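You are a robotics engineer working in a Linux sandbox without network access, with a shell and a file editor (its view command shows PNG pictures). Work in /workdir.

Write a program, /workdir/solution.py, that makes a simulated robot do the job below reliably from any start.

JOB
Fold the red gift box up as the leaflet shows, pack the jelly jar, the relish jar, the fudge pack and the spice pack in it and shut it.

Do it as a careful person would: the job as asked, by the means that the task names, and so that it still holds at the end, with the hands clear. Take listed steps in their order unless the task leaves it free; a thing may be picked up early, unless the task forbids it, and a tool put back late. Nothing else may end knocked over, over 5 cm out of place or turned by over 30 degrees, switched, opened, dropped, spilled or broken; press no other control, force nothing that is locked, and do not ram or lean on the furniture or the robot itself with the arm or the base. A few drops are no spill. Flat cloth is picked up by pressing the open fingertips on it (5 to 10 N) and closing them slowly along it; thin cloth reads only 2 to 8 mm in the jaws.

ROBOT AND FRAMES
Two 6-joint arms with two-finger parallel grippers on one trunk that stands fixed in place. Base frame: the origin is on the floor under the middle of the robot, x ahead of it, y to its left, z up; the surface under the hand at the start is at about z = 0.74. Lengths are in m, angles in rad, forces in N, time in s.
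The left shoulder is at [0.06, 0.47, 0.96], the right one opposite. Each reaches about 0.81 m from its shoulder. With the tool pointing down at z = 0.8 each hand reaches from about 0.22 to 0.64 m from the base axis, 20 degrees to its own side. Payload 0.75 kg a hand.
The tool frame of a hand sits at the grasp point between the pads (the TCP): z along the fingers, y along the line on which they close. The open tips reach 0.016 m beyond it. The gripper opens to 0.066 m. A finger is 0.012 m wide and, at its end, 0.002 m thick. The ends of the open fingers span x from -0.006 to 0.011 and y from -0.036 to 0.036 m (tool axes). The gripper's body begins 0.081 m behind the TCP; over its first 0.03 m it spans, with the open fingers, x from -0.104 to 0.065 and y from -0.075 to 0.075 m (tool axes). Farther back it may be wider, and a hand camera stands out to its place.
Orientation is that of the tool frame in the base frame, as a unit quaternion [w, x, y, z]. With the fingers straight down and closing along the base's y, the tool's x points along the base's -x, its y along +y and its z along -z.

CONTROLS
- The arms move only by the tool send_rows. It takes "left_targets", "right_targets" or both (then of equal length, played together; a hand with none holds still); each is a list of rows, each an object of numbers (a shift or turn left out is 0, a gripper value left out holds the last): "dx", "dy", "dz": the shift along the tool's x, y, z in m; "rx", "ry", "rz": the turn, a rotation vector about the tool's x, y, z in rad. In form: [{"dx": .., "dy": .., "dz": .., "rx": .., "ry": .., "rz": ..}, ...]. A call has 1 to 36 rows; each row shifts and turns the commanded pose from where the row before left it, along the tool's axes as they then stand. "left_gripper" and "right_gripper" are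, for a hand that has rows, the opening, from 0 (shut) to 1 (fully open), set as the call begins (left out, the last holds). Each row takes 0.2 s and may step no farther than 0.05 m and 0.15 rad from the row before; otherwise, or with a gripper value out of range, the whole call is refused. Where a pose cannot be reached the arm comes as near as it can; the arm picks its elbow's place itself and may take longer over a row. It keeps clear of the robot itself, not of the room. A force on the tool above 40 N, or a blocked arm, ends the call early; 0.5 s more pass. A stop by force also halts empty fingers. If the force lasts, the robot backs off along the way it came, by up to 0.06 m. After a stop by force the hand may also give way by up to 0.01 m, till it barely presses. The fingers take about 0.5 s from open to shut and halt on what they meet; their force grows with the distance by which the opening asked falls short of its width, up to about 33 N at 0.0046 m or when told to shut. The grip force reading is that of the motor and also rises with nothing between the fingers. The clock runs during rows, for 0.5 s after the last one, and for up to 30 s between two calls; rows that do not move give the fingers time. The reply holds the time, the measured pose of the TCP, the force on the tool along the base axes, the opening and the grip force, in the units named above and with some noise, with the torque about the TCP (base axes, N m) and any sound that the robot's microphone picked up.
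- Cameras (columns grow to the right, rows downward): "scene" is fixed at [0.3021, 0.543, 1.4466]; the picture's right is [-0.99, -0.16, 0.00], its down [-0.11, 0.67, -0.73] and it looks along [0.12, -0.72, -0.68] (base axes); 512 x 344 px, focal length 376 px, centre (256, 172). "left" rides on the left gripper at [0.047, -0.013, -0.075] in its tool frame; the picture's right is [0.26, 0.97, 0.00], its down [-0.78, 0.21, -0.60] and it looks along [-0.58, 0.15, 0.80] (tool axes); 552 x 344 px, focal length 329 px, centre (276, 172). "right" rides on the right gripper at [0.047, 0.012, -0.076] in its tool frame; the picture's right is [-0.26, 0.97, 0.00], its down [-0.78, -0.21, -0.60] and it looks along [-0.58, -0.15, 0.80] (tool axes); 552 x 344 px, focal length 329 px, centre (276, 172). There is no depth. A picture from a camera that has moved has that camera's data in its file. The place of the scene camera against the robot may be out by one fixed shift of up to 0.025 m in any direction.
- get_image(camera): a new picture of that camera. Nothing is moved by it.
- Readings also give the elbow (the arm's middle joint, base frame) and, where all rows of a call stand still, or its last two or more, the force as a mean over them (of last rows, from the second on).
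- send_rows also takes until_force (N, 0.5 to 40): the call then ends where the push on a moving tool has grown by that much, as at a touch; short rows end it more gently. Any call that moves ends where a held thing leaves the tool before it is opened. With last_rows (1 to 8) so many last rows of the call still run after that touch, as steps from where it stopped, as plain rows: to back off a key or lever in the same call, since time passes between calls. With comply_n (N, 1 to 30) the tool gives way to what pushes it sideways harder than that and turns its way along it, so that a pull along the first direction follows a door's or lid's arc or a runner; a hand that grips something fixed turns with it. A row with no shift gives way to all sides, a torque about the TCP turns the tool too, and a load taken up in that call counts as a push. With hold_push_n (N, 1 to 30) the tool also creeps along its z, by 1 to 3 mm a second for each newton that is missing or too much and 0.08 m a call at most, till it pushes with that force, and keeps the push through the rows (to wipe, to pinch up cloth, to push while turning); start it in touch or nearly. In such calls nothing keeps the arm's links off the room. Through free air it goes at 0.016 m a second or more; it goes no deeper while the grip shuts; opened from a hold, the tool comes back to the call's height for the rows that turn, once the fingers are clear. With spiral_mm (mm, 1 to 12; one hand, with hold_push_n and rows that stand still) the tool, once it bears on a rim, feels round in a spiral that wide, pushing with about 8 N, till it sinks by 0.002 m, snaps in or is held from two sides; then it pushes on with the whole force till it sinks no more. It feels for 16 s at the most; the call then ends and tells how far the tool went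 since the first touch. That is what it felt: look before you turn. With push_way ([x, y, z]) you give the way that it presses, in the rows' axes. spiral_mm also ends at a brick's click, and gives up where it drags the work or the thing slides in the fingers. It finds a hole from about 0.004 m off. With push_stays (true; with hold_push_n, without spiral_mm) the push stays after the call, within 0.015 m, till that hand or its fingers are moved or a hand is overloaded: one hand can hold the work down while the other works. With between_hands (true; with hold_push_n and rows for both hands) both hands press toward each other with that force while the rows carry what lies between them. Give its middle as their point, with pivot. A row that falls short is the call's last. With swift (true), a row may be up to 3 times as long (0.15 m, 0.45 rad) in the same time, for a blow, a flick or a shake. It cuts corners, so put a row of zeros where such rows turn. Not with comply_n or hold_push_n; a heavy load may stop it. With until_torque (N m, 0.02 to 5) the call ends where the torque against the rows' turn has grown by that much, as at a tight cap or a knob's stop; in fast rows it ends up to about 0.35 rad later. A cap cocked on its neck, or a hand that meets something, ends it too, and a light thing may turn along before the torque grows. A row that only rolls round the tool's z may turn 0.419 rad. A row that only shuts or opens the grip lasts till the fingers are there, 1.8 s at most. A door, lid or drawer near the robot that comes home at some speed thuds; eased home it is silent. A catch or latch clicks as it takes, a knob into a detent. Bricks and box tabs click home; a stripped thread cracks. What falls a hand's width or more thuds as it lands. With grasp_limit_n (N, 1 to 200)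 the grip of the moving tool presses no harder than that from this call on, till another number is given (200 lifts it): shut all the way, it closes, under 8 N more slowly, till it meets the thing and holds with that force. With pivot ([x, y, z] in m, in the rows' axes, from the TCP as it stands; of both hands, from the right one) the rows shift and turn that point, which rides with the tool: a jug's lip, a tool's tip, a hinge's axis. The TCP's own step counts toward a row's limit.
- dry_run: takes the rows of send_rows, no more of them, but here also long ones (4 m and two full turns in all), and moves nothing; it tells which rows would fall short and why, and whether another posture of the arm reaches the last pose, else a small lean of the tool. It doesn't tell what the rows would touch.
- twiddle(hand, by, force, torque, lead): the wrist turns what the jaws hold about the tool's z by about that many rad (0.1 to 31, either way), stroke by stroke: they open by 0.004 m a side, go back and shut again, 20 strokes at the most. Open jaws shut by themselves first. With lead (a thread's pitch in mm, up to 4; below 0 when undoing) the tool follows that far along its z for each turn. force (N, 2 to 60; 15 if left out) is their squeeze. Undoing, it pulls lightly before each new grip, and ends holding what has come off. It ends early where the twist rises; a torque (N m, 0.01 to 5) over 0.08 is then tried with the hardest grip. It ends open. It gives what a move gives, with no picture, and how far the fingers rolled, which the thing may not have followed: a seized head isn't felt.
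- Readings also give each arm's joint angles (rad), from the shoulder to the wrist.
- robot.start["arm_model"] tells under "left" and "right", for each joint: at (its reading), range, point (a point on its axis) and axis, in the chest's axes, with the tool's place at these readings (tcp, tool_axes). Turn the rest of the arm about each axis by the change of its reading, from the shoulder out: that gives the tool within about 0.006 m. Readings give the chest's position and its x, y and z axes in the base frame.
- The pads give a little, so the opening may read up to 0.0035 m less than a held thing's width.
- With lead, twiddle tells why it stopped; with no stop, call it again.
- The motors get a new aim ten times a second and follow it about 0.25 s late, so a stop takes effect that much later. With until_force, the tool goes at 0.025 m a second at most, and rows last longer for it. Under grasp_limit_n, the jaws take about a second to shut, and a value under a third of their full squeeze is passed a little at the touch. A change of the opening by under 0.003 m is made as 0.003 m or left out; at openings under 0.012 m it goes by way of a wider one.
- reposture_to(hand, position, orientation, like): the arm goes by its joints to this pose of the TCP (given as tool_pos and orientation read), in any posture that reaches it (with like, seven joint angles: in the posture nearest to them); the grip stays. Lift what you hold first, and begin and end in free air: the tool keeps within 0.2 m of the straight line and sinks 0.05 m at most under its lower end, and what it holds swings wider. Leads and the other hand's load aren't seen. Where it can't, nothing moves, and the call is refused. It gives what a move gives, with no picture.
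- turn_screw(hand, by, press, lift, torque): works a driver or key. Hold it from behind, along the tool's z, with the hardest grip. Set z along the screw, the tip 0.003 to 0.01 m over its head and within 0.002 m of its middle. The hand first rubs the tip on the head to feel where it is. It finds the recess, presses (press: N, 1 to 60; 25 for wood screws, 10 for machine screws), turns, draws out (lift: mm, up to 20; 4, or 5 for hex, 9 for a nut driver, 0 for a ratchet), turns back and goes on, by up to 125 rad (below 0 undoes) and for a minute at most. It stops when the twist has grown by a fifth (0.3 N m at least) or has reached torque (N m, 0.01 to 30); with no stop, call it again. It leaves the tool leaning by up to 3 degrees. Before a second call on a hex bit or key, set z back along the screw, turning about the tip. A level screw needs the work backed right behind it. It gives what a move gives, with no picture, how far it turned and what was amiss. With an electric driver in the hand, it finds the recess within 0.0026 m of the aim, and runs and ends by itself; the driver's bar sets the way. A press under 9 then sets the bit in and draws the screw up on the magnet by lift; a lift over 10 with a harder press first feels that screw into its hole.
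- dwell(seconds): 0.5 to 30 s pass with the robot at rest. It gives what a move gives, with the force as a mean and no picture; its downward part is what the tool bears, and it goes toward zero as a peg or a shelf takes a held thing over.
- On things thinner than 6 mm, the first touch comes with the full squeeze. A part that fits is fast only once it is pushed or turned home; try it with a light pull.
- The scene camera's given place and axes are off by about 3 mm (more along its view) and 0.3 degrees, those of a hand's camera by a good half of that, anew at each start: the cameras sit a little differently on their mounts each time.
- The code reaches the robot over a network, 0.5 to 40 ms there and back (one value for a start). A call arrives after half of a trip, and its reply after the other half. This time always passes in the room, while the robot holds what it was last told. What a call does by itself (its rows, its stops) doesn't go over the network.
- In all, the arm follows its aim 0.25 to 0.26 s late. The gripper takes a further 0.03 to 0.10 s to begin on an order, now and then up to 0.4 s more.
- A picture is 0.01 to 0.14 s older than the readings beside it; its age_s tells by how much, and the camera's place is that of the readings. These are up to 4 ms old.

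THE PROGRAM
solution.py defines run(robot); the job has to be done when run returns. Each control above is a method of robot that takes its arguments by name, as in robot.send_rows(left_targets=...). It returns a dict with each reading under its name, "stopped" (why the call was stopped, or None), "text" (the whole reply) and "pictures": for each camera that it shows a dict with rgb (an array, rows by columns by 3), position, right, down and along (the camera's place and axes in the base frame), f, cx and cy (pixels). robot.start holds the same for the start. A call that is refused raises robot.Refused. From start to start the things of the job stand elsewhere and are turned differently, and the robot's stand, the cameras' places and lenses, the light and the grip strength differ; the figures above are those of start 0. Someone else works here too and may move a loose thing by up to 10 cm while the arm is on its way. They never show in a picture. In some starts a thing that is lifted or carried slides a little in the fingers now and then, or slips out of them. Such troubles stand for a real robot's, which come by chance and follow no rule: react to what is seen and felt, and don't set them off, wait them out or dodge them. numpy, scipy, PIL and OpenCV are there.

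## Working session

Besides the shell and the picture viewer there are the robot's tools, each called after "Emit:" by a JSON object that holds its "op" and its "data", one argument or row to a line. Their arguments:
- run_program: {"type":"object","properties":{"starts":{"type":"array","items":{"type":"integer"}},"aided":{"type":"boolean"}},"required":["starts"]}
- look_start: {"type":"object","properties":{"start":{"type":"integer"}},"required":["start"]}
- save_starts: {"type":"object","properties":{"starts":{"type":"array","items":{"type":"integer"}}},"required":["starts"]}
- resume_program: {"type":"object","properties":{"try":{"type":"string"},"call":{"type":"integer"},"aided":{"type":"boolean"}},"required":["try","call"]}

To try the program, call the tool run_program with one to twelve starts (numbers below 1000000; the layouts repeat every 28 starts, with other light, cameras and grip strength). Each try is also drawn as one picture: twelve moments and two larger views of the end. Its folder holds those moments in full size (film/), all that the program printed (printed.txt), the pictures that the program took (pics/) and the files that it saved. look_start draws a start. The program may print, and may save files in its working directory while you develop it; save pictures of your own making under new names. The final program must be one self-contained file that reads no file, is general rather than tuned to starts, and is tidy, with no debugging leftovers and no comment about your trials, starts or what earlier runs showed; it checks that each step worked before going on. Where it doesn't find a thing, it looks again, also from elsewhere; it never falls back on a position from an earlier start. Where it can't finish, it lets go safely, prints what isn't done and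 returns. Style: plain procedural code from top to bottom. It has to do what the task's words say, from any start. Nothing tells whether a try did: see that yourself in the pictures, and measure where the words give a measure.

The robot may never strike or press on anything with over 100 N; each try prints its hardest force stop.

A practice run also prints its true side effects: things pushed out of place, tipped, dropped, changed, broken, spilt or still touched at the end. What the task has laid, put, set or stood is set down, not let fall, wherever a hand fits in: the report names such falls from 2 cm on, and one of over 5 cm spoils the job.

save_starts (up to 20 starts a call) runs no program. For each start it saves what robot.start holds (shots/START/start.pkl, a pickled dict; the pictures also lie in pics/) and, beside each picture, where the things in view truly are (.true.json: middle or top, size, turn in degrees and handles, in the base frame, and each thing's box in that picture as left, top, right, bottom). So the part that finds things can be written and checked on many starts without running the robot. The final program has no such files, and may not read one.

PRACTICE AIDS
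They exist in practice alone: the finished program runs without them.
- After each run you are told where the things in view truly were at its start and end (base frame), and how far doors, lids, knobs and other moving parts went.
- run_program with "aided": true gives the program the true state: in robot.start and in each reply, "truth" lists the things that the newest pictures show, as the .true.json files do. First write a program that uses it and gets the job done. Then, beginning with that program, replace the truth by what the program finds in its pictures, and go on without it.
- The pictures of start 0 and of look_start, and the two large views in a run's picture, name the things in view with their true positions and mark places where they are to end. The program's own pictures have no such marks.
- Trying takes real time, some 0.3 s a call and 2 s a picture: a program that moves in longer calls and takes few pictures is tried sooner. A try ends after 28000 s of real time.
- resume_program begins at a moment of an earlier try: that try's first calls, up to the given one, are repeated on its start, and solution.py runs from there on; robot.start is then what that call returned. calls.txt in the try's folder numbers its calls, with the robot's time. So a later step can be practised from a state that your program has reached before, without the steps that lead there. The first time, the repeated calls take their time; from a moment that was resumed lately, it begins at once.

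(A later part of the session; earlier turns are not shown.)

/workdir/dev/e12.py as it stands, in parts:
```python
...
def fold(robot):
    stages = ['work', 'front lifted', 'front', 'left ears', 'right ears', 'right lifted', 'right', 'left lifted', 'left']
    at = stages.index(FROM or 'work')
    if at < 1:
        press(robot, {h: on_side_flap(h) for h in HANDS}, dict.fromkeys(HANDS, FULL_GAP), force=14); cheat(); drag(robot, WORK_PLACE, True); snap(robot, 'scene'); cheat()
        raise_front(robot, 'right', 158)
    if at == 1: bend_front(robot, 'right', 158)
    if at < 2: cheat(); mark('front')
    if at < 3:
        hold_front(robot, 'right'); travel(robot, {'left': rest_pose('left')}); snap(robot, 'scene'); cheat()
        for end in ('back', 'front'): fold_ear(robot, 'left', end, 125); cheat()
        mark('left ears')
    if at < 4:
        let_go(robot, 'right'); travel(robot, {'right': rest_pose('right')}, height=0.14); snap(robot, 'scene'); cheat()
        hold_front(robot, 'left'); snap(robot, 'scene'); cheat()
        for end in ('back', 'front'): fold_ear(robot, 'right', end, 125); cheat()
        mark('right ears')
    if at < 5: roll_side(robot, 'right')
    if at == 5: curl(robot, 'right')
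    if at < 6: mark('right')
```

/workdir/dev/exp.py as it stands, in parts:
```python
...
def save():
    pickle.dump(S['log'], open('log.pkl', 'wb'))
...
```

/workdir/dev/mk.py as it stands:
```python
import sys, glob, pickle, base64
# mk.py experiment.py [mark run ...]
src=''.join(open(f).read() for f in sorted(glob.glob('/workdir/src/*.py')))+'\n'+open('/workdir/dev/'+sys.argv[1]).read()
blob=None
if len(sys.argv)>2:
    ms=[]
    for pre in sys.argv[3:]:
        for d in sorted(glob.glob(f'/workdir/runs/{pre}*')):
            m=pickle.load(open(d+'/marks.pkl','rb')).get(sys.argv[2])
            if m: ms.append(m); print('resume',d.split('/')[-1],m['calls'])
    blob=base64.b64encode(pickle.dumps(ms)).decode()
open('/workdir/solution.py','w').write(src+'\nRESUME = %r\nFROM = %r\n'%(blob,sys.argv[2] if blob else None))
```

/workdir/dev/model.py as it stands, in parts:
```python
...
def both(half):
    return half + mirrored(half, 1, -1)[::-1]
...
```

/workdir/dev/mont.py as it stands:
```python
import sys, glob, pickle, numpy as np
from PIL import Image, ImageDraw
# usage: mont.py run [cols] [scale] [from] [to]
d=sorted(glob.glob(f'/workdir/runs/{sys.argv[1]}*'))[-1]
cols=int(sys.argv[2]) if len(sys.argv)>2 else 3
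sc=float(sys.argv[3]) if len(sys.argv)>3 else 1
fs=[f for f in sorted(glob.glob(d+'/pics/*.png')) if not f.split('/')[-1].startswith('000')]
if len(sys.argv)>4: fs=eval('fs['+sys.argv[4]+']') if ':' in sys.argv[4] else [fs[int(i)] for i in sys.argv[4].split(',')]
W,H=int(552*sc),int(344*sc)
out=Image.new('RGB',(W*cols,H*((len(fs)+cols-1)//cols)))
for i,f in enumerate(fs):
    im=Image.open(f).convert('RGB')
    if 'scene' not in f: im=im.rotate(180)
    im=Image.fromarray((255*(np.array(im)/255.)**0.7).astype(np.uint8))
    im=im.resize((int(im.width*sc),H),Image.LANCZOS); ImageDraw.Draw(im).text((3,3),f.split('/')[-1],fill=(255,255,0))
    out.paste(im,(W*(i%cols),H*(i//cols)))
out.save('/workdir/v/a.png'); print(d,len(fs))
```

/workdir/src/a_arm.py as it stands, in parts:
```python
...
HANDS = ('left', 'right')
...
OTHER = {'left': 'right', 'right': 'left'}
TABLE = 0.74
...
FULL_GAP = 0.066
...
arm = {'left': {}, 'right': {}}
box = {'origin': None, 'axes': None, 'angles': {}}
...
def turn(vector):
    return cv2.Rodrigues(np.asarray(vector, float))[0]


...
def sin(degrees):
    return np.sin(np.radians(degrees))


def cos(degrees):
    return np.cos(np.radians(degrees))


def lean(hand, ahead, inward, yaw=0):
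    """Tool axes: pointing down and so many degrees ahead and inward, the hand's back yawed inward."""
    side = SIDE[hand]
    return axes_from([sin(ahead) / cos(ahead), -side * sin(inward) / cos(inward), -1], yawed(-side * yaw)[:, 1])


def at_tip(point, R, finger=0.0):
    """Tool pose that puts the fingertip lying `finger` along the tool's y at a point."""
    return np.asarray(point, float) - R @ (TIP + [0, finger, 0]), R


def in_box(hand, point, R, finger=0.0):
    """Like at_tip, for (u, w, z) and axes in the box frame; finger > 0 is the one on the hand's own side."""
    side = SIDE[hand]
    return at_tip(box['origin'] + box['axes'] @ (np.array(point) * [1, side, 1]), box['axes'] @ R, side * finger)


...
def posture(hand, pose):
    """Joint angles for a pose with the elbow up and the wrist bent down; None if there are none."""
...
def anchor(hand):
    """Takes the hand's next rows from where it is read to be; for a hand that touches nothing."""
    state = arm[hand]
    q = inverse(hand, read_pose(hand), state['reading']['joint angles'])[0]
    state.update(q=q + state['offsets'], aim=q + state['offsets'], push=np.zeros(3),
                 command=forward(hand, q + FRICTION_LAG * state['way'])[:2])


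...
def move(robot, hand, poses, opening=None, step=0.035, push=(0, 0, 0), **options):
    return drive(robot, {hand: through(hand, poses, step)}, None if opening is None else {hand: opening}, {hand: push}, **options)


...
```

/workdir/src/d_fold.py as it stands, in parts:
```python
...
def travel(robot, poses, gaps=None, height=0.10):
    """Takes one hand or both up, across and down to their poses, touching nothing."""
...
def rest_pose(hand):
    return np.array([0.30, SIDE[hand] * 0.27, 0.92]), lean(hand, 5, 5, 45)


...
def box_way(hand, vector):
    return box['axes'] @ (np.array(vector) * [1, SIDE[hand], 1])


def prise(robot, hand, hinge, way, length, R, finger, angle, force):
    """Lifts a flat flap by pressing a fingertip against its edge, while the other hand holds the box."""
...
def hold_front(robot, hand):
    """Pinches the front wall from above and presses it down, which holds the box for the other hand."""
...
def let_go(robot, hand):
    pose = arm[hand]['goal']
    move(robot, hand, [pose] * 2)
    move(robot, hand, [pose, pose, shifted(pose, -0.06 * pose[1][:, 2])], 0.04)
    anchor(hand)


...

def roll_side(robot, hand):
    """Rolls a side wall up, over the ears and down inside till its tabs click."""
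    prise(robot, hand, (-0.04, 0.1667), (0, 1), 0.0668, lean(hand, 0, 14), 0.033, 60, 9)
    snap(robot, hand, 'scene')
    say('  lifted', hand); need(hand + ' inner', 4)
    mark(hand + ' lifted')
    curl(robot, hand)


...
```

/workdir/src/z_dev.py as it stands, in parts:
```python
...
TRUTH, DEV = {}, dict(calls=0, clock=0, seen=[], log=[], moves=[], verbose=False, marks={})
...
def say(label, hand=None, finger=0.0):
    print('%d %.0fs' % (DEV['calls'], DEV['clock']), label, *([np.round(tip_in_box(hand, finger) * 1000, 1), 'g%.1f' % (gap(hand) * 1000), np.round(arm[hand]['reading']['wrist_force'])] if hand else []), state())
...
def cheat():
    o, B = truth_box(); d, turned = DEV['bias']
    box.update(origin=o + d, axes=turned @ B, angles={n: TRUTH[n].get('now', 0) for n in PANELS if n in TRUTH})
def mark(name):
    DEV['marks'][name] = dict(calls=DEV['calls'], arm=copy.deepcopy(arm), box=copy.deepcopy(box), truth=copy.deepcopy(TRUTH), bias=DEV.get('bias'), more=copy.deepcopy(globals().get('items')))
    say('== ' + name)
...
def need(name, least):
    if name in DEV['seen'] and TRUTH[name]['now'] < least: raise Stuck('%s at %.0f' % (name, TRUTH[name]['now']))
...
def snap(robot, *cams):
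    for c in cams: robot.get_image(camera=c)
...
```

```bash
cd /workdir; python3 - <<'E'
import pickle,numpy as np
m=pickle.load(open('runs/024_start3/marks.pkl','rb'))
for k,v in m.items(): print(k,v['calls'])
t=m['right lifted']['truth']
for k,v in t.items():
    if 'jar' in k or 'pack' in k or 'leaf' in k or k in('floor','right inner'): print(k,v)
E
sed -n '148,156p' runs/024_start3/calls.txt | cut -c1-200; cat dev/geo.py
```

```text
front lifted 78
front 88
left ears 113
right ears 141
right lifted 149
right 179
floor {'name': 'red gift box', 'centre': [0.43, 0.005, 0.742], 'size': [0.196, 0.128, 0.003], 'yaw': -86.0, 'tilt': 0, 'foot_top_z': [0.74, 0.743]}
jelly jar {'name': 'jelly jar', 'centre': [0.419, 0.258, 0.761], 'size': [0.043, 0.043, 0.04], 'yaw': -176.0, 'tilt': 90, 'foot_top_z': [0.731, 0.792]}
relish jar {'name': 'relish jar', 'centre': [0.454, -0.275, 0.76], 'size': [0.043, 0.043, 0.04], 'yaw': 6.0, 'tilt': 0, 'foot_top_z': [0.74, 0.78]}
fudge pack {'name': 'fudge pack', 'centre': [0.574, 0.194, 0.75], 'size': [0.06, 0.036, 0.02], 'yaw': 5.0, 'tilt': 0, 'foot_top_z': [0.74, 0.76]}
spice pack {'name': 'spice pack', 'centre': [0.544, -0.253, 0.75], 'size': [0.055, 0.036, 0.02], 'yaw': -39.0, 'tilt': 0, 'foot_top_z': [0.74, 0.76]}
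right inner {'name': 'red gift box right inner wall', 'centre': [0.444, -0.195, 0.75], 'handles': [[0.446, -0.219, 0.756]], 'moves': 'turns', 'axis': [-1.0, -0.07, 0.0], 'pivot': [0.442, -0.165, 0.742], 'now': 13.5, 'shut_open': [90.0, 0.0]}
148 259.1 s get_image
149 259.1 s get_image
150 260.8 s send_rows
151 262.3 s send_rows
152 264.1 s send_rows
153 264.1 s get_image
154 266.0 s send_rows
155 266.0 s get_image
156 267.0 s send_rows
from scipy.spatial import ConvexHull
from PIL import Image
def boxpts(x, y, z): return np.array([[a, b, c] for a in x for b in y for c in z], float)
def cyl(a, b, r, n=10):
    f = frame(b - a, [0.3, 0.5, 0.81]); t = np.arange(n) * 2 * np.pi / n
    ring = r * (np.outer(np.cos(t), f[:, 0]) + np.outer(np.sin(t), f[:, 1]))
    return np.vstack([a + ring, b + ring])
FING = np.array([[-1, 0, 16], [8.6, 0, 16], [-1, 1, 16], [8.6, 1, 16], [-17, 18, -24], [18, 18, -24], [-27, 6, -50], [23, 6, -44], [-27, 26, -50], [23, 25, -44],
                   [-30, 7, -60], [28, 7, -56], [-30, 27, -60], [28, 27, -56], [-30, 7, -75], [28, 7, -75], [-30, 27, -75], [28, 27, -75]]) / 1000
def hand_parts(h, p, R, gap, q=None):
    s = 1 if h == 'left' else -1
    L = {'f+': FING + [0, gap / 2, 0], 'f-': (FING + [0, gap / 2, 0]) * [1, -1, 1], 'rail': boxpts((-.03, .03), (-.078, .078), (-.075, -.11)),
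         'cam': boxpts((.03, .066), (-s * .013 - .014, -s * .013 + .014), (-.074, -.103)), 'block': boxpts((-.11, -.03), (-.025, .025), (-.098, -.15)),
         'wrist': boxpts((-.032, .032), (-.036, .036), (-.11, -.22))}
    out = {k: v @ R.T + p for k, v in L.items()}
    if q is not None:
        pts = fk(MODEL[h], q)[2]; out['fore'] = cyl(pts[3], pts[5], 0.035); out['upper'] = cyl(pts[1], pts[3], 0.045)
    return out
def panel_parts(o, B, ang):
    F = panel_frames(ang); out = {}
    for n in NAMES:
        p = outline(n); P = np.vstack([np.c_[p, np.full(len(p), z)] for z in (0, CARD)])
        out[n] = (P @ F[n][0].T + F[n][1]) @ B.T + o
    return out
def gjk(A, Bq, it=40):
    """distance between hulls (Frank-Wolfe style); 0 when they overlap"""
    from scipy.optimize import nnls
    D = (A[:, None] - Bq[None]).reshape(-1, 3)
    w, _ = nnls(np.vstack([D.T, np.full(len(D), 10.)]), np.r_[0, 0, 0, 10.], maxiter=2000)
    return np.linalg.norm(w @ D)
PLAT = boxpts((-0.2, 0.18), (-0.7, 0.7), (0.79, 0.833))
def clear(parts, others, below=0.012):
    out = []
    for a, A in parts.items():
        for b, Bq in others.items():
            if (A.min(0) - Bq.max(0)).max() > below or (Bq.min(0) - A.max(0)).max() > below: continue
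            d = gjk(A, Bq)
            if d < below: out.append((a, b, round(d * 1000)))
    return out
def draw(groups, eye, at, size=(520, 400), f=700):
    C = frame(np.array(at) - eye, [0, 0, -1]); im = np.full((size[1], size[0], 3), 235, np.uint8); zb = np.full(im.shape[:2], 0.0)
    X, Y = np.meshgrid(np.arange(size[0]), np.arange(size[1]))
    for parts, col in groups:
        for P in parts.values():
            H = ConvexHull(P, qhull_options='QJ'); Q = (P - eye) @ C; px = Q[:, :2] / Q[:, 2:] * f + np.array(size) / 2
            for s, e in zip(H.simplices, H.equations):
                if e[:3] @ eye + e[3] < 0 or Q[s, 2].min() < 0.02: continue
                A = np.c_[px[s], np.ones(3)]
                if abs(np.linalg.det(A)) < 1: continue
                k = np.linalg.solve(A, 1 / Q[s, 2]); m = np.zeros(im.shape[:2], np.uint8); cv2.fillConvexPoly(m, np.int32(px[s]), 1)
                iy, ix = np.nonzero(m); iz = np.minimum(k[0] * ix + k[1] * iy + k[2], (1 / Q[s, 2]).max()); v = iz > zb[iy, ix]
                zb[iy[v], ix[v]] = iz[v]; im[iy[v], ix[v]] = np.array(col) * (0.62 + 0.38 * (e[:3] @ unit([-0.4, -0.3, 0.85])))
    return im
```

```bash
cd /workdir; cat dev/lay.py; python3 - <<'E'
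import json,glob,numpy as np
for s in range(28):
    T={}
    for f in glob.glob(f'shots/{s}/**/*.true.json',recursive=True):
        d=json.load(open(f)); d=d['things'] if isinstance(d,dict) else d
        for x in d: T[x['name']]=x
    o=[]
    for n in ('red gift box','jelly jar','fudge pack','relish jar','spice pack'):
        x=T.get(n); o.append('%4d %4d %4d'%(x['centre'][0]*1000,x['centre'][1]*1000,(x['yaw']+90 if 'box' in n else 0 if 'jar' in n else (x['yaw']+90)%180-90)) if x else '    -    -    -')
    rest=[(n,[round(c*1000) for c in x['centre'][:2]]) for n,x in T.items() if not any(k in n for k in('gift box','jelly','fudge','relish','spice'))]
    print('%2d'%s,' | '.join(o),rest)
E
```

```text
import sys; sys.path.insert(0,'/workdir/dev')
for f in ('kin','model','vis'): exec(open(f'/workdir/dev/{f}.py').read())
from rect import truth
from PIL import Image
ims=[]
for st in range(28):
    T=truth(st); b=T['red gift box']; B=rv([0,0,np.radians(b['yaw']+90)]); o=np.array([*b['centre'][:2],0.74])
    im=np.full((210,230,3),255,np.uint8); f=lambda P:np.int32(np.c_[115-np.array(P)[:,1]*230,210-np.array(P)[:,0]*230+10])
    cv2.rectangle(im,tuple(f([[0.18,0.5]])[0]),tuple(f([[0,-0.5]])[0]),(180,180,180),-1)
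    for n in NAMES:
        p=outline(n); cv2.polylines(im,[f(np.c_[p,p[:,0]*0]@B.T+o)],True,(255,0,0))
    s=''
    for n,col in (('jelly jar',(128,0,128)),('fudge pack',(200,150,80)),('relish jar',(200,200,0)),('spice pack',(0,160,0))):
        if n in T:
            c=np.array(T[n]['centre']); cv2.circle(im,tuple(f([c])[0]),5 if 'jar' in n else 7,col,-1); s+=' %s %5.0f %5.0f'%(n[0],*(B.T@(c-o))[:2]*1000)
        else: s+=' '*14
    cv2.putText(im,str(st),(3,12),0,0.4,(0,0,0)); ims.append(im); print('%2d %.3f %6.3f %4d'%(st,*o[:2],b['yaw']+90),s,[k for k in T if 'box' not in k and 'jar' not in k and 'pack' not in k])
Image.fromarray(np.vstack([np.hstack(ims[i:i+7]) for i in range(0,28,7)])).save('/workdir/v/a.png')
 0  337  -51  -15 |  534  168    0 |  661  149   31 |  530 -334    0 |  619 -318   56 []
 1  314   14   24 |  642  187    0 |  393  317   14 |  422 -269    0 |  576  -92  -80 []
 2  343 -144  -22 |  469  103    0 |  408  250   83 |  433 -343    0 |  668 -338  -73 []
 3  305  -45   -6 |  422  243    0 |  574  194    5 |  455 -271    0 |  546 -253  -39 []
 4  252  -20  -30 |  390  263    0 |  552   20  -60 |  524 -300    0 |  583 -193  -73 []
 5  246  -46    2 |  417  182    0 |  490  310   27 |  369 -316    0 |  448 -261  -39 []
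 6  261   29    6 |  406  219    0 |  581  223  -32 |  394 -228    0 |  478 -177  -67 []
 7  279   69  -21 |  488  238    0 |  499  313   53 |  524 -275    0 |  310 -254   51 []
 8  313   49   -3 |  411  368    0 |  491  259  -37 |  425 -154    0 |  544 -162   83 []
 9  284 -110   10 |  449  123    0 |  600  103  -49 |  448 -349    0 |  560 -355  -12 []
10  300   78  -24 |  439  339    0 |  498  232   -2 |  636 -104    0 |  384 -214   27 []
11  330  -80  -22 |     -    -    - |  639  129   13 |  507 -312    0 |  682 -348  -20 []
12  328   74  -13 |  483  253    0 |  503  336  -53 |  471 -144    0 |  592 -140  -69 []
13  273   51   -6 |  529  206    0 |  491  297  -89 |  546 -205    0 |  362 -266  -48 []
14  356   -6  -27 |  370  245    0 |  579  274   -2 |  628 -273    0 |  364 -262    3 []
15  276  -62    7 |  531  238    0 |  586  137  -83 |  432 -245    0 |  404 -325  -67 []
16  316  -18    9 |  481  254    0 |  570  220  -40 |  468 -225    0 |  565 -192    5 []
17  278  -30   10 |  549  223    0 |  399  178  -26 |  483 -202    0 |  614 -247    2 []
18  300  -69   -8 |  582  146    0 |  566  249  -66 |  405 -350    0 |  575 -248   33 []
19  293   61   14 |  446  372    0 |  620  227  -90 |  583 -141    0 |  577 -223   -3 []
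20  293   33  -27 |  374  302    0 |  504  347   53 |  582 -219    0 |  400 -242    0 []
21  279   31  -15 |  477  209    0 |  539  305  -23 |  553 -199    0 |  637 -253   87 []
22  334  -49  -26 |  302  185    0 |  538  181  -61 |  377 -347    0 |  494 -364    8 []
23  330   36  -27 |  441  276    0 |  582  141  -73 |  637 -193    0 |  555 -261  -88 []
24  293   28   -6 |  492  311    0 |  540  200  -31 |  299 -237    0 |  655 -140  -61 []
25  295  -53   18 |  435  180    0 |  538  192   53 |  605 -196    0 |  369 -338   30 []
26  290   10   -4 |  463  303    0 |  525  207   11 |  591 -229    0 |  387 -268   34 []
27  254   14   -3 |  473  190    0 |  350  278  -59 |  525 -292    0 |  448 -275   79 []
```

View /workdir/start0/pics/000_scene.png

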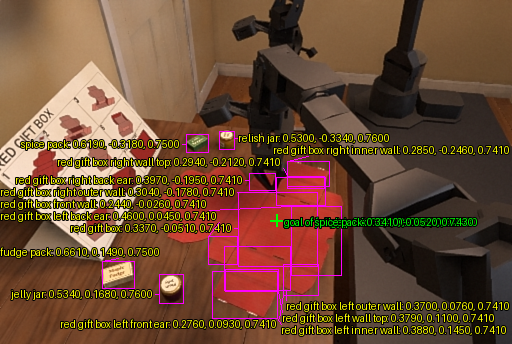

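```bash
cd /workdir; python3 - <<'E'
s=open('src/d_fold.py').read()
i=s.index('def roll_side')
s=s[:i]+'''def astride(hand, w, z, tilt, opening=FULL_GAP):
    """The pose with the fingers closing across the side wall and the outer fingertip at (w, z)."""
    ahead = np.interp(tilt, [0, 45], [12, 3])
    return in_box(hand, (-0.015, w, z), turn([0, np.radians(-ahead), 0]) @ lean(hand, 0, tilt), opening / 2)


def roll_side(robot, hand):
    """Rolls a side wall up, over the ears and down inside till its tabs click."""
    prise(robot, hand, (-0.04, 0.1667), (0, 1), 0.0668, lean(hand, 0, 14), 0.033, 60, 9)
    snap(robot, hand, 'scene')
    say('  lifted', hand); need(hand + ' inner', 4)
    mark(hand + ' lifted')


def raise_outer(robot, hand):
    """Slides the lower finger under the lifted flap and pushes the outer wall upright."""
    def under(radius, angle, tilt):
        return astride(hand, 0.0998 + radius * cos(angle), radius * sin(angle), tilt)
    travel(robot, {hand: astride(hand, 0.262, 0.006, 55)}, {hand: FULL_GAP}, 0.06)
    move(robot, hand, [astride(hand, 0.21, 0.005, 55), under(0.085, 4, 55)], step=0.012)
    snap(robot, 'scene', hand); say('  under', hand, 0.033)
    way = [(0.07, 11, 55), (0.056, 26, 55), (0.052, 45, 48), (0.05, 68, 36), (0.048, 90, 25)]
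    for part in way:
        move(robot, hand, [under(*part)], step=0.008, push=box_way(hand, [0, -3 * sin(part[1]), 0]))
        snap(robot, 'scene'); say('  up', hand, 0.033)
    snap(robot, hand, OTHER[hand])
    move(robot, hand, [under(0.05, 68, 36), under(0.055, 38, 52), astride(hand, 0.20, 0.022, 55), astride(hand, 0.245, 0.022, 55)], step=0.015)
    anchor(hand)
    snap(robot, 'scene', hand); say('  away', hand, 0.033)
    mark(hand + ' outer')


def curl(robot, hand):
    """Folds the inner wall over with the upper finger while the lower one takes the outer wall, and pinches both."""
    for w, z, tilt in ((0.235, 0.03, 55), (0.185, 0.036, 55), (0.146, 0.0415, 55), (0.123, 0.046, 45), (0.0998, 0.047, 28)):
        move(robot, hand, [astride(hand, w, z, tilt)], step=0.01)
        snap(robot, 'scene'); say('  over', hand, 0.033)
    for down, tilt in ((0, 25), (20, 16), (40, 8), (60, 3), (75, 0)):
        w, z = 0.0915 - 0.047 * cos(down) - 0.0015 * sin(down), 0.0665 - 0.047 * sin(down) + 0.0015 * cos(down)
        opening = min(FULL_GAP, (0.0998 - w) / cos(tilt))
        move(robot, hand, [astride(hand, 0.0998, z - opening * sin(tilt), tilt, opening)], opening, step=0.008)
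        snap(robot, 'scene')
        say('  down %d' % down, hand, -opening / 2)
    move(robot, hand, [astride(hand, 0.0998, 0.021, 0, 0.01)] * 3, 0)
    snap(robot, 'scene', hand, OTHER[hand])
    say('  pinched', hand)
    mark(hand + ' pinched')
    box['angles'].update({hand + name: 90 for name in (' outer', ' top', ' inner', ' front ear', ' back ear')})
    let_go(robot, hand)
    snap(robot, 'scene', hand)
    say('  let go', hand)
'''
open('src/d_fold.py','w').write(s)
s=open('dev/e12.py').read()
i=s.index("    if at < 5: roll_side")
s=s[:i]+'''    if at < 5: roll_side(robot, 'right')
    if at == 5 and TRUTH:
        c = TRUTH['relish jar']['centre']; R = lean('right', 0, 0)
        travel(robot, {'right': at_tip([c[0], c[1], 0.755], R)}, {'right': FULL_GAP}); move(robot, 'right', [arm['right']['goal']] * 3, 0, grasp_limit_n=15); say('jar', 'right')
        travel(robot, {'right': at_tip([0.60, -0.33, 0.755], R)}); move(robot, 'right', [arm['right']['goal']] * 3, FULL_GAP, grasp_limit_n=200)
        travel(robot, {'right': rest_pose('right')}); snap(robot, 'scene'); cheat(); mark('cleared')
    if at < 7: raise_outer(robot, 'right'); cheat()
    if at < 8: curl(robot, 'right')
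    mark('right')
'''
s=s.replace("'right lifted', 'right',","'right lifted', 'cleared', 'right outer', 'right',")
open('dev/e12.py','w').write(s)
E
python3 dev/mk.py e12.py 'right lifted' 024_start3
cat > /tmp/t2.py <<'E'
exec(open('/workdir/dev/mock.py').read())
box.update(origin=np.array([0.42,0,TABLE]),angles={'back':70,'front':84,**{h+e:65 for h in HANDS for e in (' front ear',' back ear')}})
for h in HANDS: arm[h]['goal']=rest_pose(h); arm[h]['q']=posture(h,arm[h]['goal'])
hold_front(robot,'left'); raise_outer(robot,'right'); curl(robot,'right')
E
python3 /tmp/t2.py
```

```text
resume 024_start3 149
9s   holds
14s   under
15s   up
16s   up
17s   up
18s   up
20s   up
23s   away
23s right outer
24s   over
25s   over
26s   over
28s   over
29s   over
30s   down 0
30s   down 20
31s   down 40
32s   down 60
33s   down 75
34s   pinched
34s right pinched
36s   let go
```

Emit:
{"op": "resume_program", "data": {
  "try": "024_start3",
  "call": 149,
  "aided": true
}}

```text
start 3: the program ran to its end; ended at 302 s after 57 calls; force stops 1, the hardest at 42 N; side effects: gift box front is still touched; gift box right inner is still touched; picture: runs/025_start3/film.png
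truly, at the start (base frame, m): red gift box middle [0.305, -0.045, 0.741], turned -96.0 degrees; jelly jar middle [0.422, 0.243, 0.76], turned 3.0 degrees; red gift box inside top [0.309, -0.046, 0.743], turned -96.0 degrees; relish jar middle [0.455, -0.271, 0.76], turned 12.0 degrees; fudge pack middle [0.574, 0.194, 0.75], turned 5.0 degrees; spice pack middle [0.546, -0.253, 0.75], turned -39.0 degrees; red gift box right outer wall middle [0.291, -0.176, 0.741], turned to 0.0 degrees (shut 90.0, open 0.0); red gift box right back ear middle [0.386, -0.179, 0.741], turned to 0.0 degrees (shut 90.0, open 0.0); red gift box right wall top middle [0.287, -0.211, 0.741], turned to 0.0 degrees (shut 90.0, open 0.0); red gift box back wall middle [0.401, -0.056, 0.741], turned to -0.0 degrees (shut 90.0, open 0.0); red gift box right inner wall middle [0.283, -0.246, 0.741], turned to 0.0 degrees (shut 90.0, open 0.0); red gift box left wall top middle [0.323, 0.121, 0.741], turned to 0.0 degrees (shut 90.0, open 0.0); red gift box left inner wall middle [0.327, 0.156, 0.741], turned to 0.0 degrees (shut 90.0, open 0.0); red gift box left outer wall middle [0.319, 0.085, 0.741], turned to 0.0 degrees (shut 90.0, open 0.0); red gift box right front ear middle [0.197, -0.158, 0.741], turned to -0.0 degrees (shut 90.0, open 0.0); red gift box front wall middle [0.209, -0.035, 0.741], turned to 0.0 degrees (shut 90.0, open 0.0)
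truly, at the end (base frame, m): red gift box middle [0.434, 0.009, 0.741], turned -85.0 degrees; jelly jar middle [0.418, 0.262, 0.761], turned -174.0 degrees; relish jar middle [0.597, -0.329, 0.76], turned 6.0 degrees; spice pack middle [0.544, -0.253, 0.75], turned -39.0 degrees; red gift box right inner wall middle [0.445, -0.111, 0.842], turned to 16.4 degrees (shut 90.0, open 0.0); red gift box left front ear middle [0.384, 0.112, 0.775], turned to 65.1 degrees (shut 90.0, open 0.0); red gift box right wall top middle [0.445, -0.111, 0.806], turned to 4.3 degrees (shut 90.0, open 0.0); red gift box front wall middle [0.368, 0.003, 0.774], turned to 84.3 degrees (shut 90.0, open 0.0); red gift box right front ear middle [0.405, -0.091, 0.775], turned to 86.5 degrees (shut 90.0, open 0.0); red gift box right outer wall middle [0.444, -0.1, 0.772], turned to 71.1 degrees (shut 90.0, open 0.0); red gift box right back ear middle [0.495, -0.086, 0.782], turned to 80.3 degrees (shut 90.0, open 0.0); red gift box left outer wall middle [0.423, 0.139, 0.742], turned to 0.1 degrees (shut 90.0, open 0.0); red gift box left back ear middle [0.478, 0.12, 0.781], turned to 66.0 degrees (shut 90.0, open 0.0); red gift box right lid wing middle [0.563, -0.091, 0.858], turned to 0.8 degrees (shut 90.0, open 0.0); red gift box back wall middle [0.512, 0.016, 0.771], turned to 64.7 degrees (shut 90.0, open 0.0); red gift box left inner wall middle [0.416, 0.21, 0.742], turned to 0.3 degrees (shut 90.0, open 0.0)
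truly, parts that move: red gift box right outer wall turns from 90 (shut) to 0 (open) degrees: 0 at the start, 0 to 85 on the way, 71.1 at the end; red gift box right back ear turns from 90 (shut) to 0 (open) degrees: 0 at the start, -1.5 to 129.3 on the way, 80.3 at the end; red gift box right wall top turns from 90 (shut) to 0 (open) degrees: 0 at the start, -0.3 to 15.7 on the way, 4.3 at the end; red gift box back wall turns from 90 (shut) to 0 (open) degrees: -0 at the start, -0 to 74.5 on the way, 64.7 at the end; red gift box right inner wall turns from 90 (shut) to 0 (open) degrees: 0 at the start, 0 to 37.2 on the way, 16.4 at the end; red gift box left wall top turns from 90 (shut) to 0 (open) degrees: 0 at the start, -0.9 to 0 on the way, -0.3 at the end; red gift box left inner wall turns from 90 (shut) to 0 (open) degrees: 0 at the start, 0 to 1 on the way, 0.3 at the end; red gift box left outer wall turns from 90 (shut) to 0 (open) degrees: 0 at the start, -0.4 to 0.4 on the way, 0.1 at the end
 g66.1 [ 1. -3. -8.] front=82 back=68? lfe=65 lbe=66 rfe=83 rbe=74 ro=58 rt=3 ri=14 | 432 6 741 y5 t0
173 283s   up [-16.  101.1  44.8] g66.1 [ -8. -10.   4.] front=83 back=66 lfe=65 lbe=66 rfe=89 rbe=87 ro=85 rt=3 ri=14 | 432 6 741 y5 t0
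178 286s   away [-13.6 245.6  20.6] g66.1 [ 8.  3. -9.] front=83 back=66 lfe=65 lbe=66 rfe=71 rbe=66 ro=26 ri=12 | 432 6 742 y5 t0
178 286s == right outer front=83 back=66 lfe=65 lbe=66 rfe=71 rbe=66 ro=26 ri=12 | 432 6 742 y5 t0
180 287s   over [-15.8 235.4  29.9] g65.9 [-1.  1. -7.] front=83 back=66 lfe=65 lbe=66 rfe=71 rbe=66 ro=26 ri=12 | 432 6 741 y5 t0
182 289s   over [-16.2 185.8  35.4] g65.9 [-4. -2.  2.] front=83 back=66? lfe=65 lbe=66 rfe=71 rbe=66 ro=26 ri=12 | 432 6 741 y5 t0
184 290s   over [-16.1 149.   40.2] g66.1 [-8. -4.  5.] front=83 back=66 lfe=65 lbe=66 rfe=77 rbe=66 ro=38 rt=2? ri=12 | 433 6 742 y5 t0
186 291s   over [-16.3 127.8  42.7] g66.1 [ 1. -1. -8.] front=83 back=65 lfe=65 lbe=66 rfe=82 rbe=71 ro=55? rt=2? ri=12 | 433 6 741 y5 t0
188 292s   over [-14.3 107.1  45. ] g66.1 [-8. -9.  5.] front=83 back=65 lfe=65 lbe=66 rfe=87 rbe=84 ro=78 rt=2 ri=12 | 433 7 741 y5 t0
190 294s   down 0 [-16.1  51.2  66.6] g61.4 [ -8. -10.   6.] front=83 back=65 lfe=65 lbe=66 rfe=87 rbe=83 ro=77 rt=2 ri=14 | 433 7 741 y5 t0
192 295s   down 20 [-11.   54.4  56. ] g56.2 [ -8. -12.  11.] front=83 back=65 lfe=65 lbe=66 rfe=87 rbe=82 ro=75 rt=6 ri=24 | 433 7 741 y5 t0
194 296s   down 40 [-3.8 65.1 46.9] g47.5 [ -7. -12.  15.] front=84 back=65 lfe=65 lbe=66 rfe=86 rbe=80 ro=71 rt=8 ri=35 | 434 9 741 y6 t0
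196 297s   down 60 [-0.5 76.  45.9] g36.4 [-10. -16.  24.] front=84 back=65 lfe=65 lbe=66 rfe=87 rbe=82 ro=74 rt=6 ri=35 | 434 9 741 y6 t0
198 298s   down 75 [ 1.2 83.  48.5] g25.0 [-12. -16.  29.] front=84 back=65 lfe=65 lbe=66 rfe=88 rbe=84 ro=79 rt=2 ri=30 | 435 9 741 y6 t0
   ! call 199 ['stopped in row 1 (right hand): the force on the tool passed its limit at 42 N (the readings are from after the stop); the commanded pose is now the measured one']
202 299s   pinched [ 0.1 93.9 49.3] g23.6 [-4. -3.  1.] front=84 back=65 lfe=65 lbe=66 rfe=88 rbe=84 ro=79 rt=4 ri=27 | 435 9 741 y6 t0
202 299s == right pinched front=84 back=65 lfe=65 lbe=66 rfe=88 rbe=84 ro=79 rt=4 ri=27 | 435 9 741 y6 t0
206 302s   let go [-13.6  97.1 102.2] g40.0 [10. 11. -6.] front=84 back=65 lfe=65 lbe=66 rfe=86 rbe=80 ro=71 rt=4 ri=16 | 434 9 741 y5 t0
206 302s == right front=84 back=65 lfe=65 lbe=66 rfe=86 rbe=80 ro=71 rt=4 ri=16 | 434 9 741 y5 t0
```

```bash
cd /workdir; head -22 runs/025_start3/printed.txt; python3 dev/mont.py 025_start3 3 0.9 "3,4,5,7,9,10,11,12,13"
```

```text
153 263s jar [  4.7 277.1  13.1] g45.9 [ 8.  3. -4.] front=84 back=68 lfe=65 lbe=66 rfe=64 rbe=66? ri=14 | 430 5 742 y4 t0
159 271s == cleared front=84 back=68 lfe=65 lbe=66 rfe=64 rbe=66 ri=14? | 430 5 742 y4 t0
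163 276s   under [-14.8 187.3   4.6] g66.1 [-7. -4.  6.] front=84 back=68 lfe=65 lbe=66 rfe=64 rbe=66 ro=3 rt=4 ri=16 | 430 5 742 y4 t0
165 278s   up [-16.1 172.5   8.6] g66.1 [ 2. -1. -8.] front=84 back=68? lfe=65 lbe=66 rfe=64 rbe=66 ro=6 rt=5 ri=18 | 430 5 742 y4 t0
167 279s   up [-12.9 158.7  17.7] g66.1 [  1.  -4. -11.] front=84 back=68? lfe=65 lbe=66 rfe=64 rbe=66 ro=18 rt=5 ri=15 | 431 5 742 y4 t0
169 280s   up [-13.9 142.   30.1] g66.1 [ 3. -2. -9.] front=82 back=68? lfe=65 lbe=66 rfe=74 rbe=66 ro=36 rt=3 ri=14 | 432 6 742 y5 t0
171 281s   up [-16.4 122.4  40.3] g66.1 [ 1. -3. -8.] front=82 back=68? lfe=65 lbe=66 rfe=83 rbe=74 ro=58 rt=3 ri=14 | 432 6 741 y5 t0
173 283s   up [-16.  101.1  44.8] g66.1 [ -8. -10.   4.] front=83 back=66 lfe=65 lbe=66 rfe=89 rbe=87 ro=85 rt=3 ri=14 | 432 6 741 y5 t0
178 286s   away [-13.6 245.6  20.6] g66.1 [ 8.  3. -9.] front=83 back=66 lfe=65 lbe=66 rfe=71 rbe=66 ro=26 ri=12 | 432 6 742 y5 t0
178 286s == right outer front=83 back=66 lfe=65 lbe=66 rfe=71 rbe=66 ro=26 ri=12 | 432 6 742 y5 t0
180 287s   over [-15.8 235.4  29.9] g65.9 [-1.  1. -7.] front=83 back=66 lfe=65 lbe=66 rfe=71 rbe=66 ro=26 ri=12 | 432 6 741 y5 t0
182 289s   over [-16.2 185.8  35.4] g65.9 [-4. -2.  2.] front=83 back=66? lfe=65 lbe=66 rfe=71 rbe=66 ro=26 ri=12 | 432 6 741 y5 t0
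184 290s   over [-16.1 149.   40.2] g66.1 [-8. -4.  5.] front=83 back=66 lfe=65 lbe=66 rfe=77 rbe=66 ro=38 rt=2? ri=12 | 433 6 742 y5 t0
186 291s   over [-16.3 127.8  42.7] g66.1 [ 1. -1. -8.] front=83 back=65 lfe=65 lbe=66 rfe=82 rbe=71 ro=55? rt=2? ri=12 | 433 6 741 y5 t0
188 292s   over [-14.3 107.1  45. ] g66.1 [-8. -9.  5.] front=83 back=65 lfe=65 lbe=66 rfe=87 rbe=84 ro=78 rt=2 ri=12 | 433 7 741 y5 t0
190 294s   down 0 [-16.1  51.2  66.6] g61.4 [ -8. -10.   6.] front=83 back=65 lfe=65 lbe=66 rfe=87 rbe=83 ro=77 rt=2 ri=14 | 433 7 741 y5 t0
192 295s   down 20 [-11.   54.4  56. ] g56.2 [ -8. -12.  11.] front=83 back=65 lfe=65 lbe=66 rfe=87 rbe=82 ro=75 rt=6 ri=24 | 433 7 741 y5 t0
194 296s   down 40 [-3.8 65.1 46.9] g47.5 [ -7. -12.  15.] front=84 back=65 lfe=65 lbe=66 rfe=86 rbe=80 ro=71 rt=8 ri=35 | 434 9 741 y6 t0
196 297s   down 60 [-0.5 76.  45.9] g36.4 [-10. -16.  24.] front=84 back=65 lfe=65 lbe=66 rfe=87 rbe=82 ro=74 rt=6 ri=35 | 434 9 741 y6 t0
198 298s   down 75 [ 1.2 83.  48.5] g25.0 [-12. -16.  29.] front=84 back=65 lfe=65 lbe=66 rfe=88 rbe=84 ro=79 rt=2 ri=30 | 435 9 741 y6 t0
   ! call 199 ['stopped in row 1 (right hand): the force on the tool passed its limit at 42 N (the readings are from after the stop); the commanded pose is now the measured one']
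202 299s   pinched [ 0.1 93.9 49.3] g23.6 [-4. -3.  1.] front=84 back=65 lfe=65 lbe=66 rfe=88 rbe=84 ro=79 rt=4 ri=27 | 435 9 741 y6 t0
/workdir/runs/025_start3 9
```

View /workdir/v/a.png

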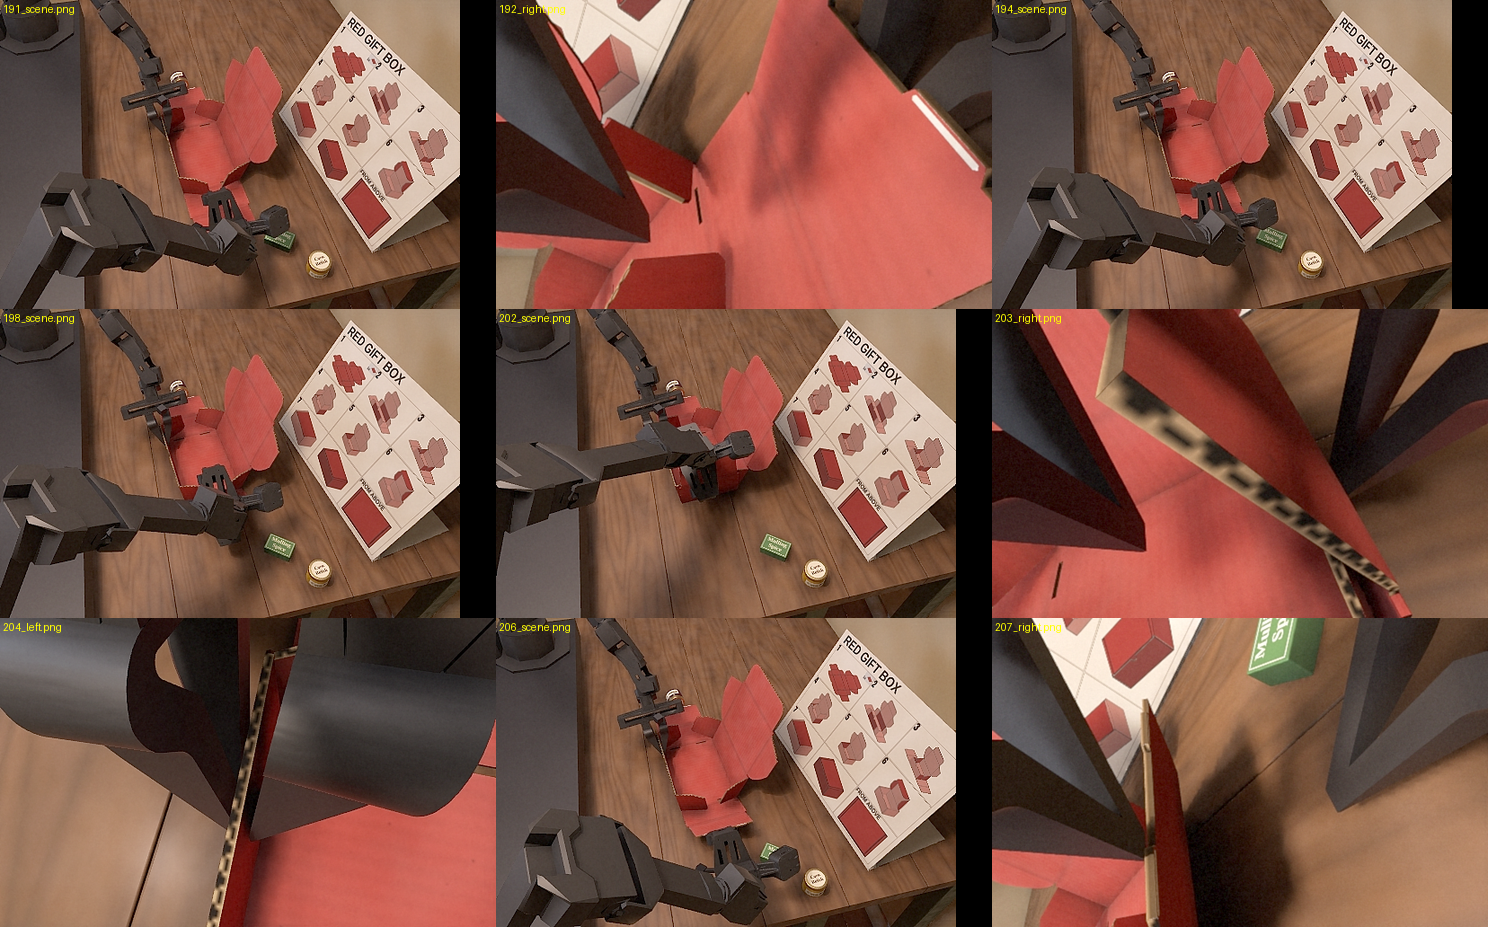

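```bash
cd /workdir; python3 - <<'E'
s=open('src/d_fold.py').read()
i=s.index('    for w, z, tilt in ((0.235'); j=s.index("    move(robot, hand, [astride(hand, 0.0998, 0.021, 0, 0.01)] * 3, 0)")
s=s[:i]+'''    move(robot, hand, [astride(hand, 0.25, 0.013, 50, 0)] * 2, 0, 0.015)
    for w, z, tilt, opening, force in ((0.202, 0.013, 50, 0, 0), (0.197, 0.022, 50, 0.028, 0), (0.185, 0.034, 50, 0.054, 0), (0.15, 0.037, 50, 0.054, 1),
                                       (0.123, 0.046, 42, 0.052, 2), (0.0998, 0.05, 27, 0.052, 3)):
        move(robot, hand, [astride(hand, w, z, tilt, opening)], opening, step=0.01, push=box_way(hand, [0, -force, 0]))
        snap(robot, 'scene'); say('  over', hand, opening / 2)
    for down, radius, tilt in ((20, 0.041, 16), (40, 0.043, 8), (60, 0.045, 3), (75, 0.047, 0)):
        w, z = 0.0935 - radius * cos(down), 0.069 - radius * sin(down)
        opening = (0.0998 - w) / cos(tilt)
        move(robot, hand, [astride(hand, 0.0998, z - opening * sin(tilt), tilt, opening)], opening, step=0.008, push=box_way(hand, [0, -2, 0]))
        snap(robot, 'scene')
        say('  down %d' % down, hand, -opening / 2)
'''+s[j:]
open('src/d_fold.py','w').write(s)
E
python3 dev/mk.py e12.py 'right outer' 025_start3; python3 /tmp/t2.py | grep '?'
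```

```text
resume 025_start3 178
```

Emit:
{"op": "resume_program", "data": {
  "try": "025_start3",
  "call": 178,
  "aided": true
}}

```text
start 3: the program ran to its end; ended at 305 s after 30 calls; force stops 3, the hardest at 48 N; side effects: gift box front is still touched; picture: runs/026_start3/film.png
truly, at the start (base frame, m): red gift box middle [0.305, -0.045, 0.741], turned -96.0 degrees; jelly jar middle [0.422, 0.243, 0.76], turned 3.0 degrees; red gift box inside top [0.309, -0.046, 0.743], turned -96.0 degrees; relish jar middle [0.455, -0.271, 0.76], turned 12.0 degrees; fudge pack middle [0.574, 0.194, 0.75], turned 5.0 degrees; spice pack middle [0.546, -0.253, 0.75], turned -39.0 degrees; red gift box right outer wall middle [0.291, -0.176, 0.741], turned to 0.0 degrees (shut 90.0, open 0.0); red gift box right back ear middle [0.386, -0.179, 0.741], turned to 0.0 degrees (shut 90.0, open 0.0); red gift box right wall top middle [0.287, -0.211, 0.741], turned to 0.0 degrees (shut 90.0, open 0.0); red gift box back wall middle [0.401, -0.056, 0.741], turned to -0.0 degrees (shut 90.0, open 0.0); red gift box right inner wall middle [0.283, -0.246, 0.741], turned to 0.0 degrees (shut 90.0, open 0.0); red gift box left wall top middle [0.323, 0.121, 0.741], turned to 0.0 degrees (shut 90.0, open 0.0); red gift box left inner wall middle [0.327, 0.156, 0.741], turned to 0.0 degrees (shut 90.0, open 0.0); red gift box left outer wall middle [0.319, 0.085, 0.741], turned to 0.0 degrees (shut 90.0, open 0.0); red gift box right front ear middle [0.197, -0.158, 0.741], turned to -0.0 degrees (shut 90.0, open 0.0); red gift box front wall middle [0.209, -0.035, 0.741], turned to 0.0 degrees (shut 90.0, open 0.0)
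truly, at the end (base frame, m): red gift box middle [0.443, 0.017, 0.742], turned -83.0 degrees; relish jar middle [0.597, -0.329, 0.76], turned 6.0 degrees; spice pack middle [0.544, -0.253, 0.75], turned -39.0 degrees; red gift box left front ear middle [0.388, 0.118, 0.775], turned to 65.0 degrees (shut 90.0, open 0.0); red gift box front wall middle [0.376, 0.009, 0.774], turned to 84.2 degrees (shut 90.0, open 0.0); red gift box right inner wall middle [0.459, -0.111, 0.83], turned to 41.3 degrees (shut 90.0, open 0.0); red gift box right wall top middle [0.461, -0.12, 0.797], turned to 13.7 degrees (shut 90.0, open 0.0); red gift box right front ear middle [0.417, -0.083, 0.775], turned to 87.0 degrees (shut 90.0, open 0.0); red gift box left outer wall middle [0.426, 0.147, 0.742], turned to 0.0 degrees (shut 90.0, open 0.0); red gift box right outer wall middle [0.458, -0.099, 0.768], turned to 53.6 degrees (shut 90.0, open 0.0); red gift box left back ear middle [0.481, 0.13, 0.781], turned to 65.9 degrees (shut 90.0, open 0.0); red gift box right back ear middle [0.507, -0.079, 0.781], turned to 71.2 degrees (shut 90.0, open 0.0); red gift box right lid wing middle [0.572, -0.078, 0.859], turned to 0.8 degrees (shut 90.0, open 0.0); red gift box back wall middle [0.519, 0.027, 0.771], turned to 66.4 degrees (shut 90.0, open 0.0); red gift box left inner wall middle [0.417, 0.218, 0.742], turned to 0.2 degrees (shut 90.0, open 0.0); red gift box lid middle [0.557, 0.032, 0.858], turned to -0.2 degrees (shut 90.0, open 0.0)
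truly, parts that move: red gift box right outer wall turns from 90 (shut) to 0 (open) degrees: 0 at the start, 0 to 97.1 on the way, 53.6 at the end; red gift box right back ear turns from 90 (shut) to 0 (open) degrees: 0 at the start, 0 to 107.5 on the way, 71.2 at the end; red gift box right wall top turns from 90 (shut) to 0 (open) degrees: 0 at the start, 0 to 31.9 on the way, 13.7 at the end; red gift box back wall turns from 90 (shut) to 0 (open) degrees: -0 at the start, -0 to 68.2 on the way, 66.4 at the end; red gift box right inner wall turns from 90 (shut) to 0 (open) degrees: 0 at the start, 0 to 75.3 on the way, 41.3 at the end; red gift box left wall top turns from 90 (shut) to 0 (open) degrees: 0 at the start, -0.3 to 0 on the way, -0.3 at the end; red gift box left inner wall turns from 90 (shut) to 0 (open) degrees: 0 at the start, 0 to 0.3 on the way, 0.2 at the end; red gift box left outer wall turns from 90 (shut) to 0 (open) degrees: 0 at the start, 0 to 0.2 on the way, 0 at the end
182 289s   over [-16.3 202.8  12.7] g0.0 [-6. -3.  6.] front=83 back=66 lfe=65 lbe=66 rfe=65 rbe=66 ro=20 ri=11 | 432 6 741 y5 t0
184 290s   over [-15.6 199.8  19.5] g27.9 [  9.   2. -10.] front=82 back=66 lfe=65 lbe=66 rfe=65 rbe=66 ro=22 rt=9 ri=24 | 432 6 741 y5 t0
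186 291s   over [-16.2 187.1  32. ] g53.8 [ 1. -1. -7.] front=82 back=66 lfe=65 lbe=66 rfe=80 rbe=68 ro=49? rt=4? ri=17 | 433 6 741 y5 t0
188 292s   over [-17.  150.9  36. ] g53.8 [-6. -5.  5.] front=82 back=65? lfe=65 lbe=66 rfe=87 rbe=82 ro=75 rt=4 ri=17 | 433 6 741 y5 t0
190 294s   over [-14.6 129.3  43. ] g50.4 [ 0. -5. -6.] front=82 back=65 lfe=65 lbe=66 rfe=107 rbe=95 ro=92 rt=9 ri=19 | 434 7 741 y5 t0
192 295s   over [ -6.8 108.6  53.3] g52.7 [ -4. -11.   8.] front=82 back=66 lfe=65 lbe=66 rfe=150 rbe=107 ro=96 rt=32 ri=37 | 438 13 741 y7 t0
194 296s   down 20 [-7.2 57.7 69.7] g46.4 [ -9. -14.  16.] front=82 back=66 lfe=65 lbe=66 rfe=150 rbe=106 ro=96 rt=19 ri=72 | 438 13 741 y7 t0
196 297s   down 40 [-7.  56.9 68.8] g38.5 [-14. -19.  28.] front=81 back=66 lfe=65 lbe=66 rfe=151 rbe=106 ro=97 rt=17 ri=75 | 438 13 741 y7 t0
   ! call 197 ['stopped in row 2 (right hand): the force on the tool passed its limit at 40 N (the readings are from after the stop); the commanded pose is now the measured one']
198 298s   down 60 [-6.6 55.8 70.5] g28.3 [5. 6. 4.] front=81 back=66 lfe=65 lbe=66 rfe=150 rbe=107 ro=97 rt=18 ri=73 | 438 13 741 y7 t0
   ! call 199 ['stopped in row 7 (right hand): the force on the tool passed its limit at 40 N (the readings are from after the stop); the commanded pose is now the measured one']
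200 300s   down 75 [-2.5 62.7 70.3] g32.0 [5. 6. 4.] front=81 back=66 lfe=65 lbe=66 rfe=149 rbe=108 ro=97 rt=19 ri=72 | 441 15 741 y7 t0
   ! call 201 ['stopped in row 4 (right hand): the force on the tool passed its limit at 48 N (the readings are from after the stop); the commanded pose is now the measured one']
204 302s   pinched [ 3.5 73.9 75.3] g0.5 [-3. -3.  2.] front=83 back=66 lfe=65 lbe=66 rfe=108? rbe=97 ro=92 rt=26 ri=57 | 443 18 741 y8 t0
204 302s == right pinched front=83 back=66 lfe=65 lbe=66 rfe=108? rbe=97 ro=92 rt=26 ri=57 | 443 18 741 y8 t0
208 305s   let go [-13.4  79.7 127.4] g40.1 [10. 12. -4.] front=84 back=66 lfe=65 lbe=66 rfe=87 rbe=71 ro=54 rt=14 ri=41 | 443 17 742 y7 t0
208 305s == right front=84 back=66 lfe=65 lbe=66 rfe=87 rbe=71 ro=54 rt=14 ri=41 | 443 17 742 y7 t0
```

```bash
cd /workdir; python3 - <<'E'
import glob
from PIL import Image, ImageDraw
import numpy as np
fs=[f for f in sorted(glob.glob('runs/026_start3/pics/*.png')) if '000' not in f]
print([f.split('/')[-1] for f in fs])
sc=[f for f in fs if 'scene' in f]
out=Image.new('RGB',(1600,1000))
for k,f in enumerate([sc[i] for i in (2,3,4,5,6,7,10,11)]):
    im=Image.open(f).convert('RGB').crop((150,80,310,280)).resize((400,500),Image.LANCZOS)
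    im=Image.fromarray((255*(np.array(im)/255.)**0.7).astype(np.uint8)); ImageDraw.Draw(im).text((3,3),f.split('/')[-1],fill=(255,255,0))
    out.paste(im,(400*(k%4),500*(k//4)))
out.save('v/a.png')
E
```

```text
['210_right.png', '211_scene.png', '214_scene.png', '216_scene.png', '218_scene.png', '220_scene.png', '222_scene.png', '224_scene.png', '226_scene.png', '228_scene.png', '230_scene.png', '232_scene.png', '234_scene.png', '235_right.png', '236_left.png', '239_scene.png', '240_right.png']
```

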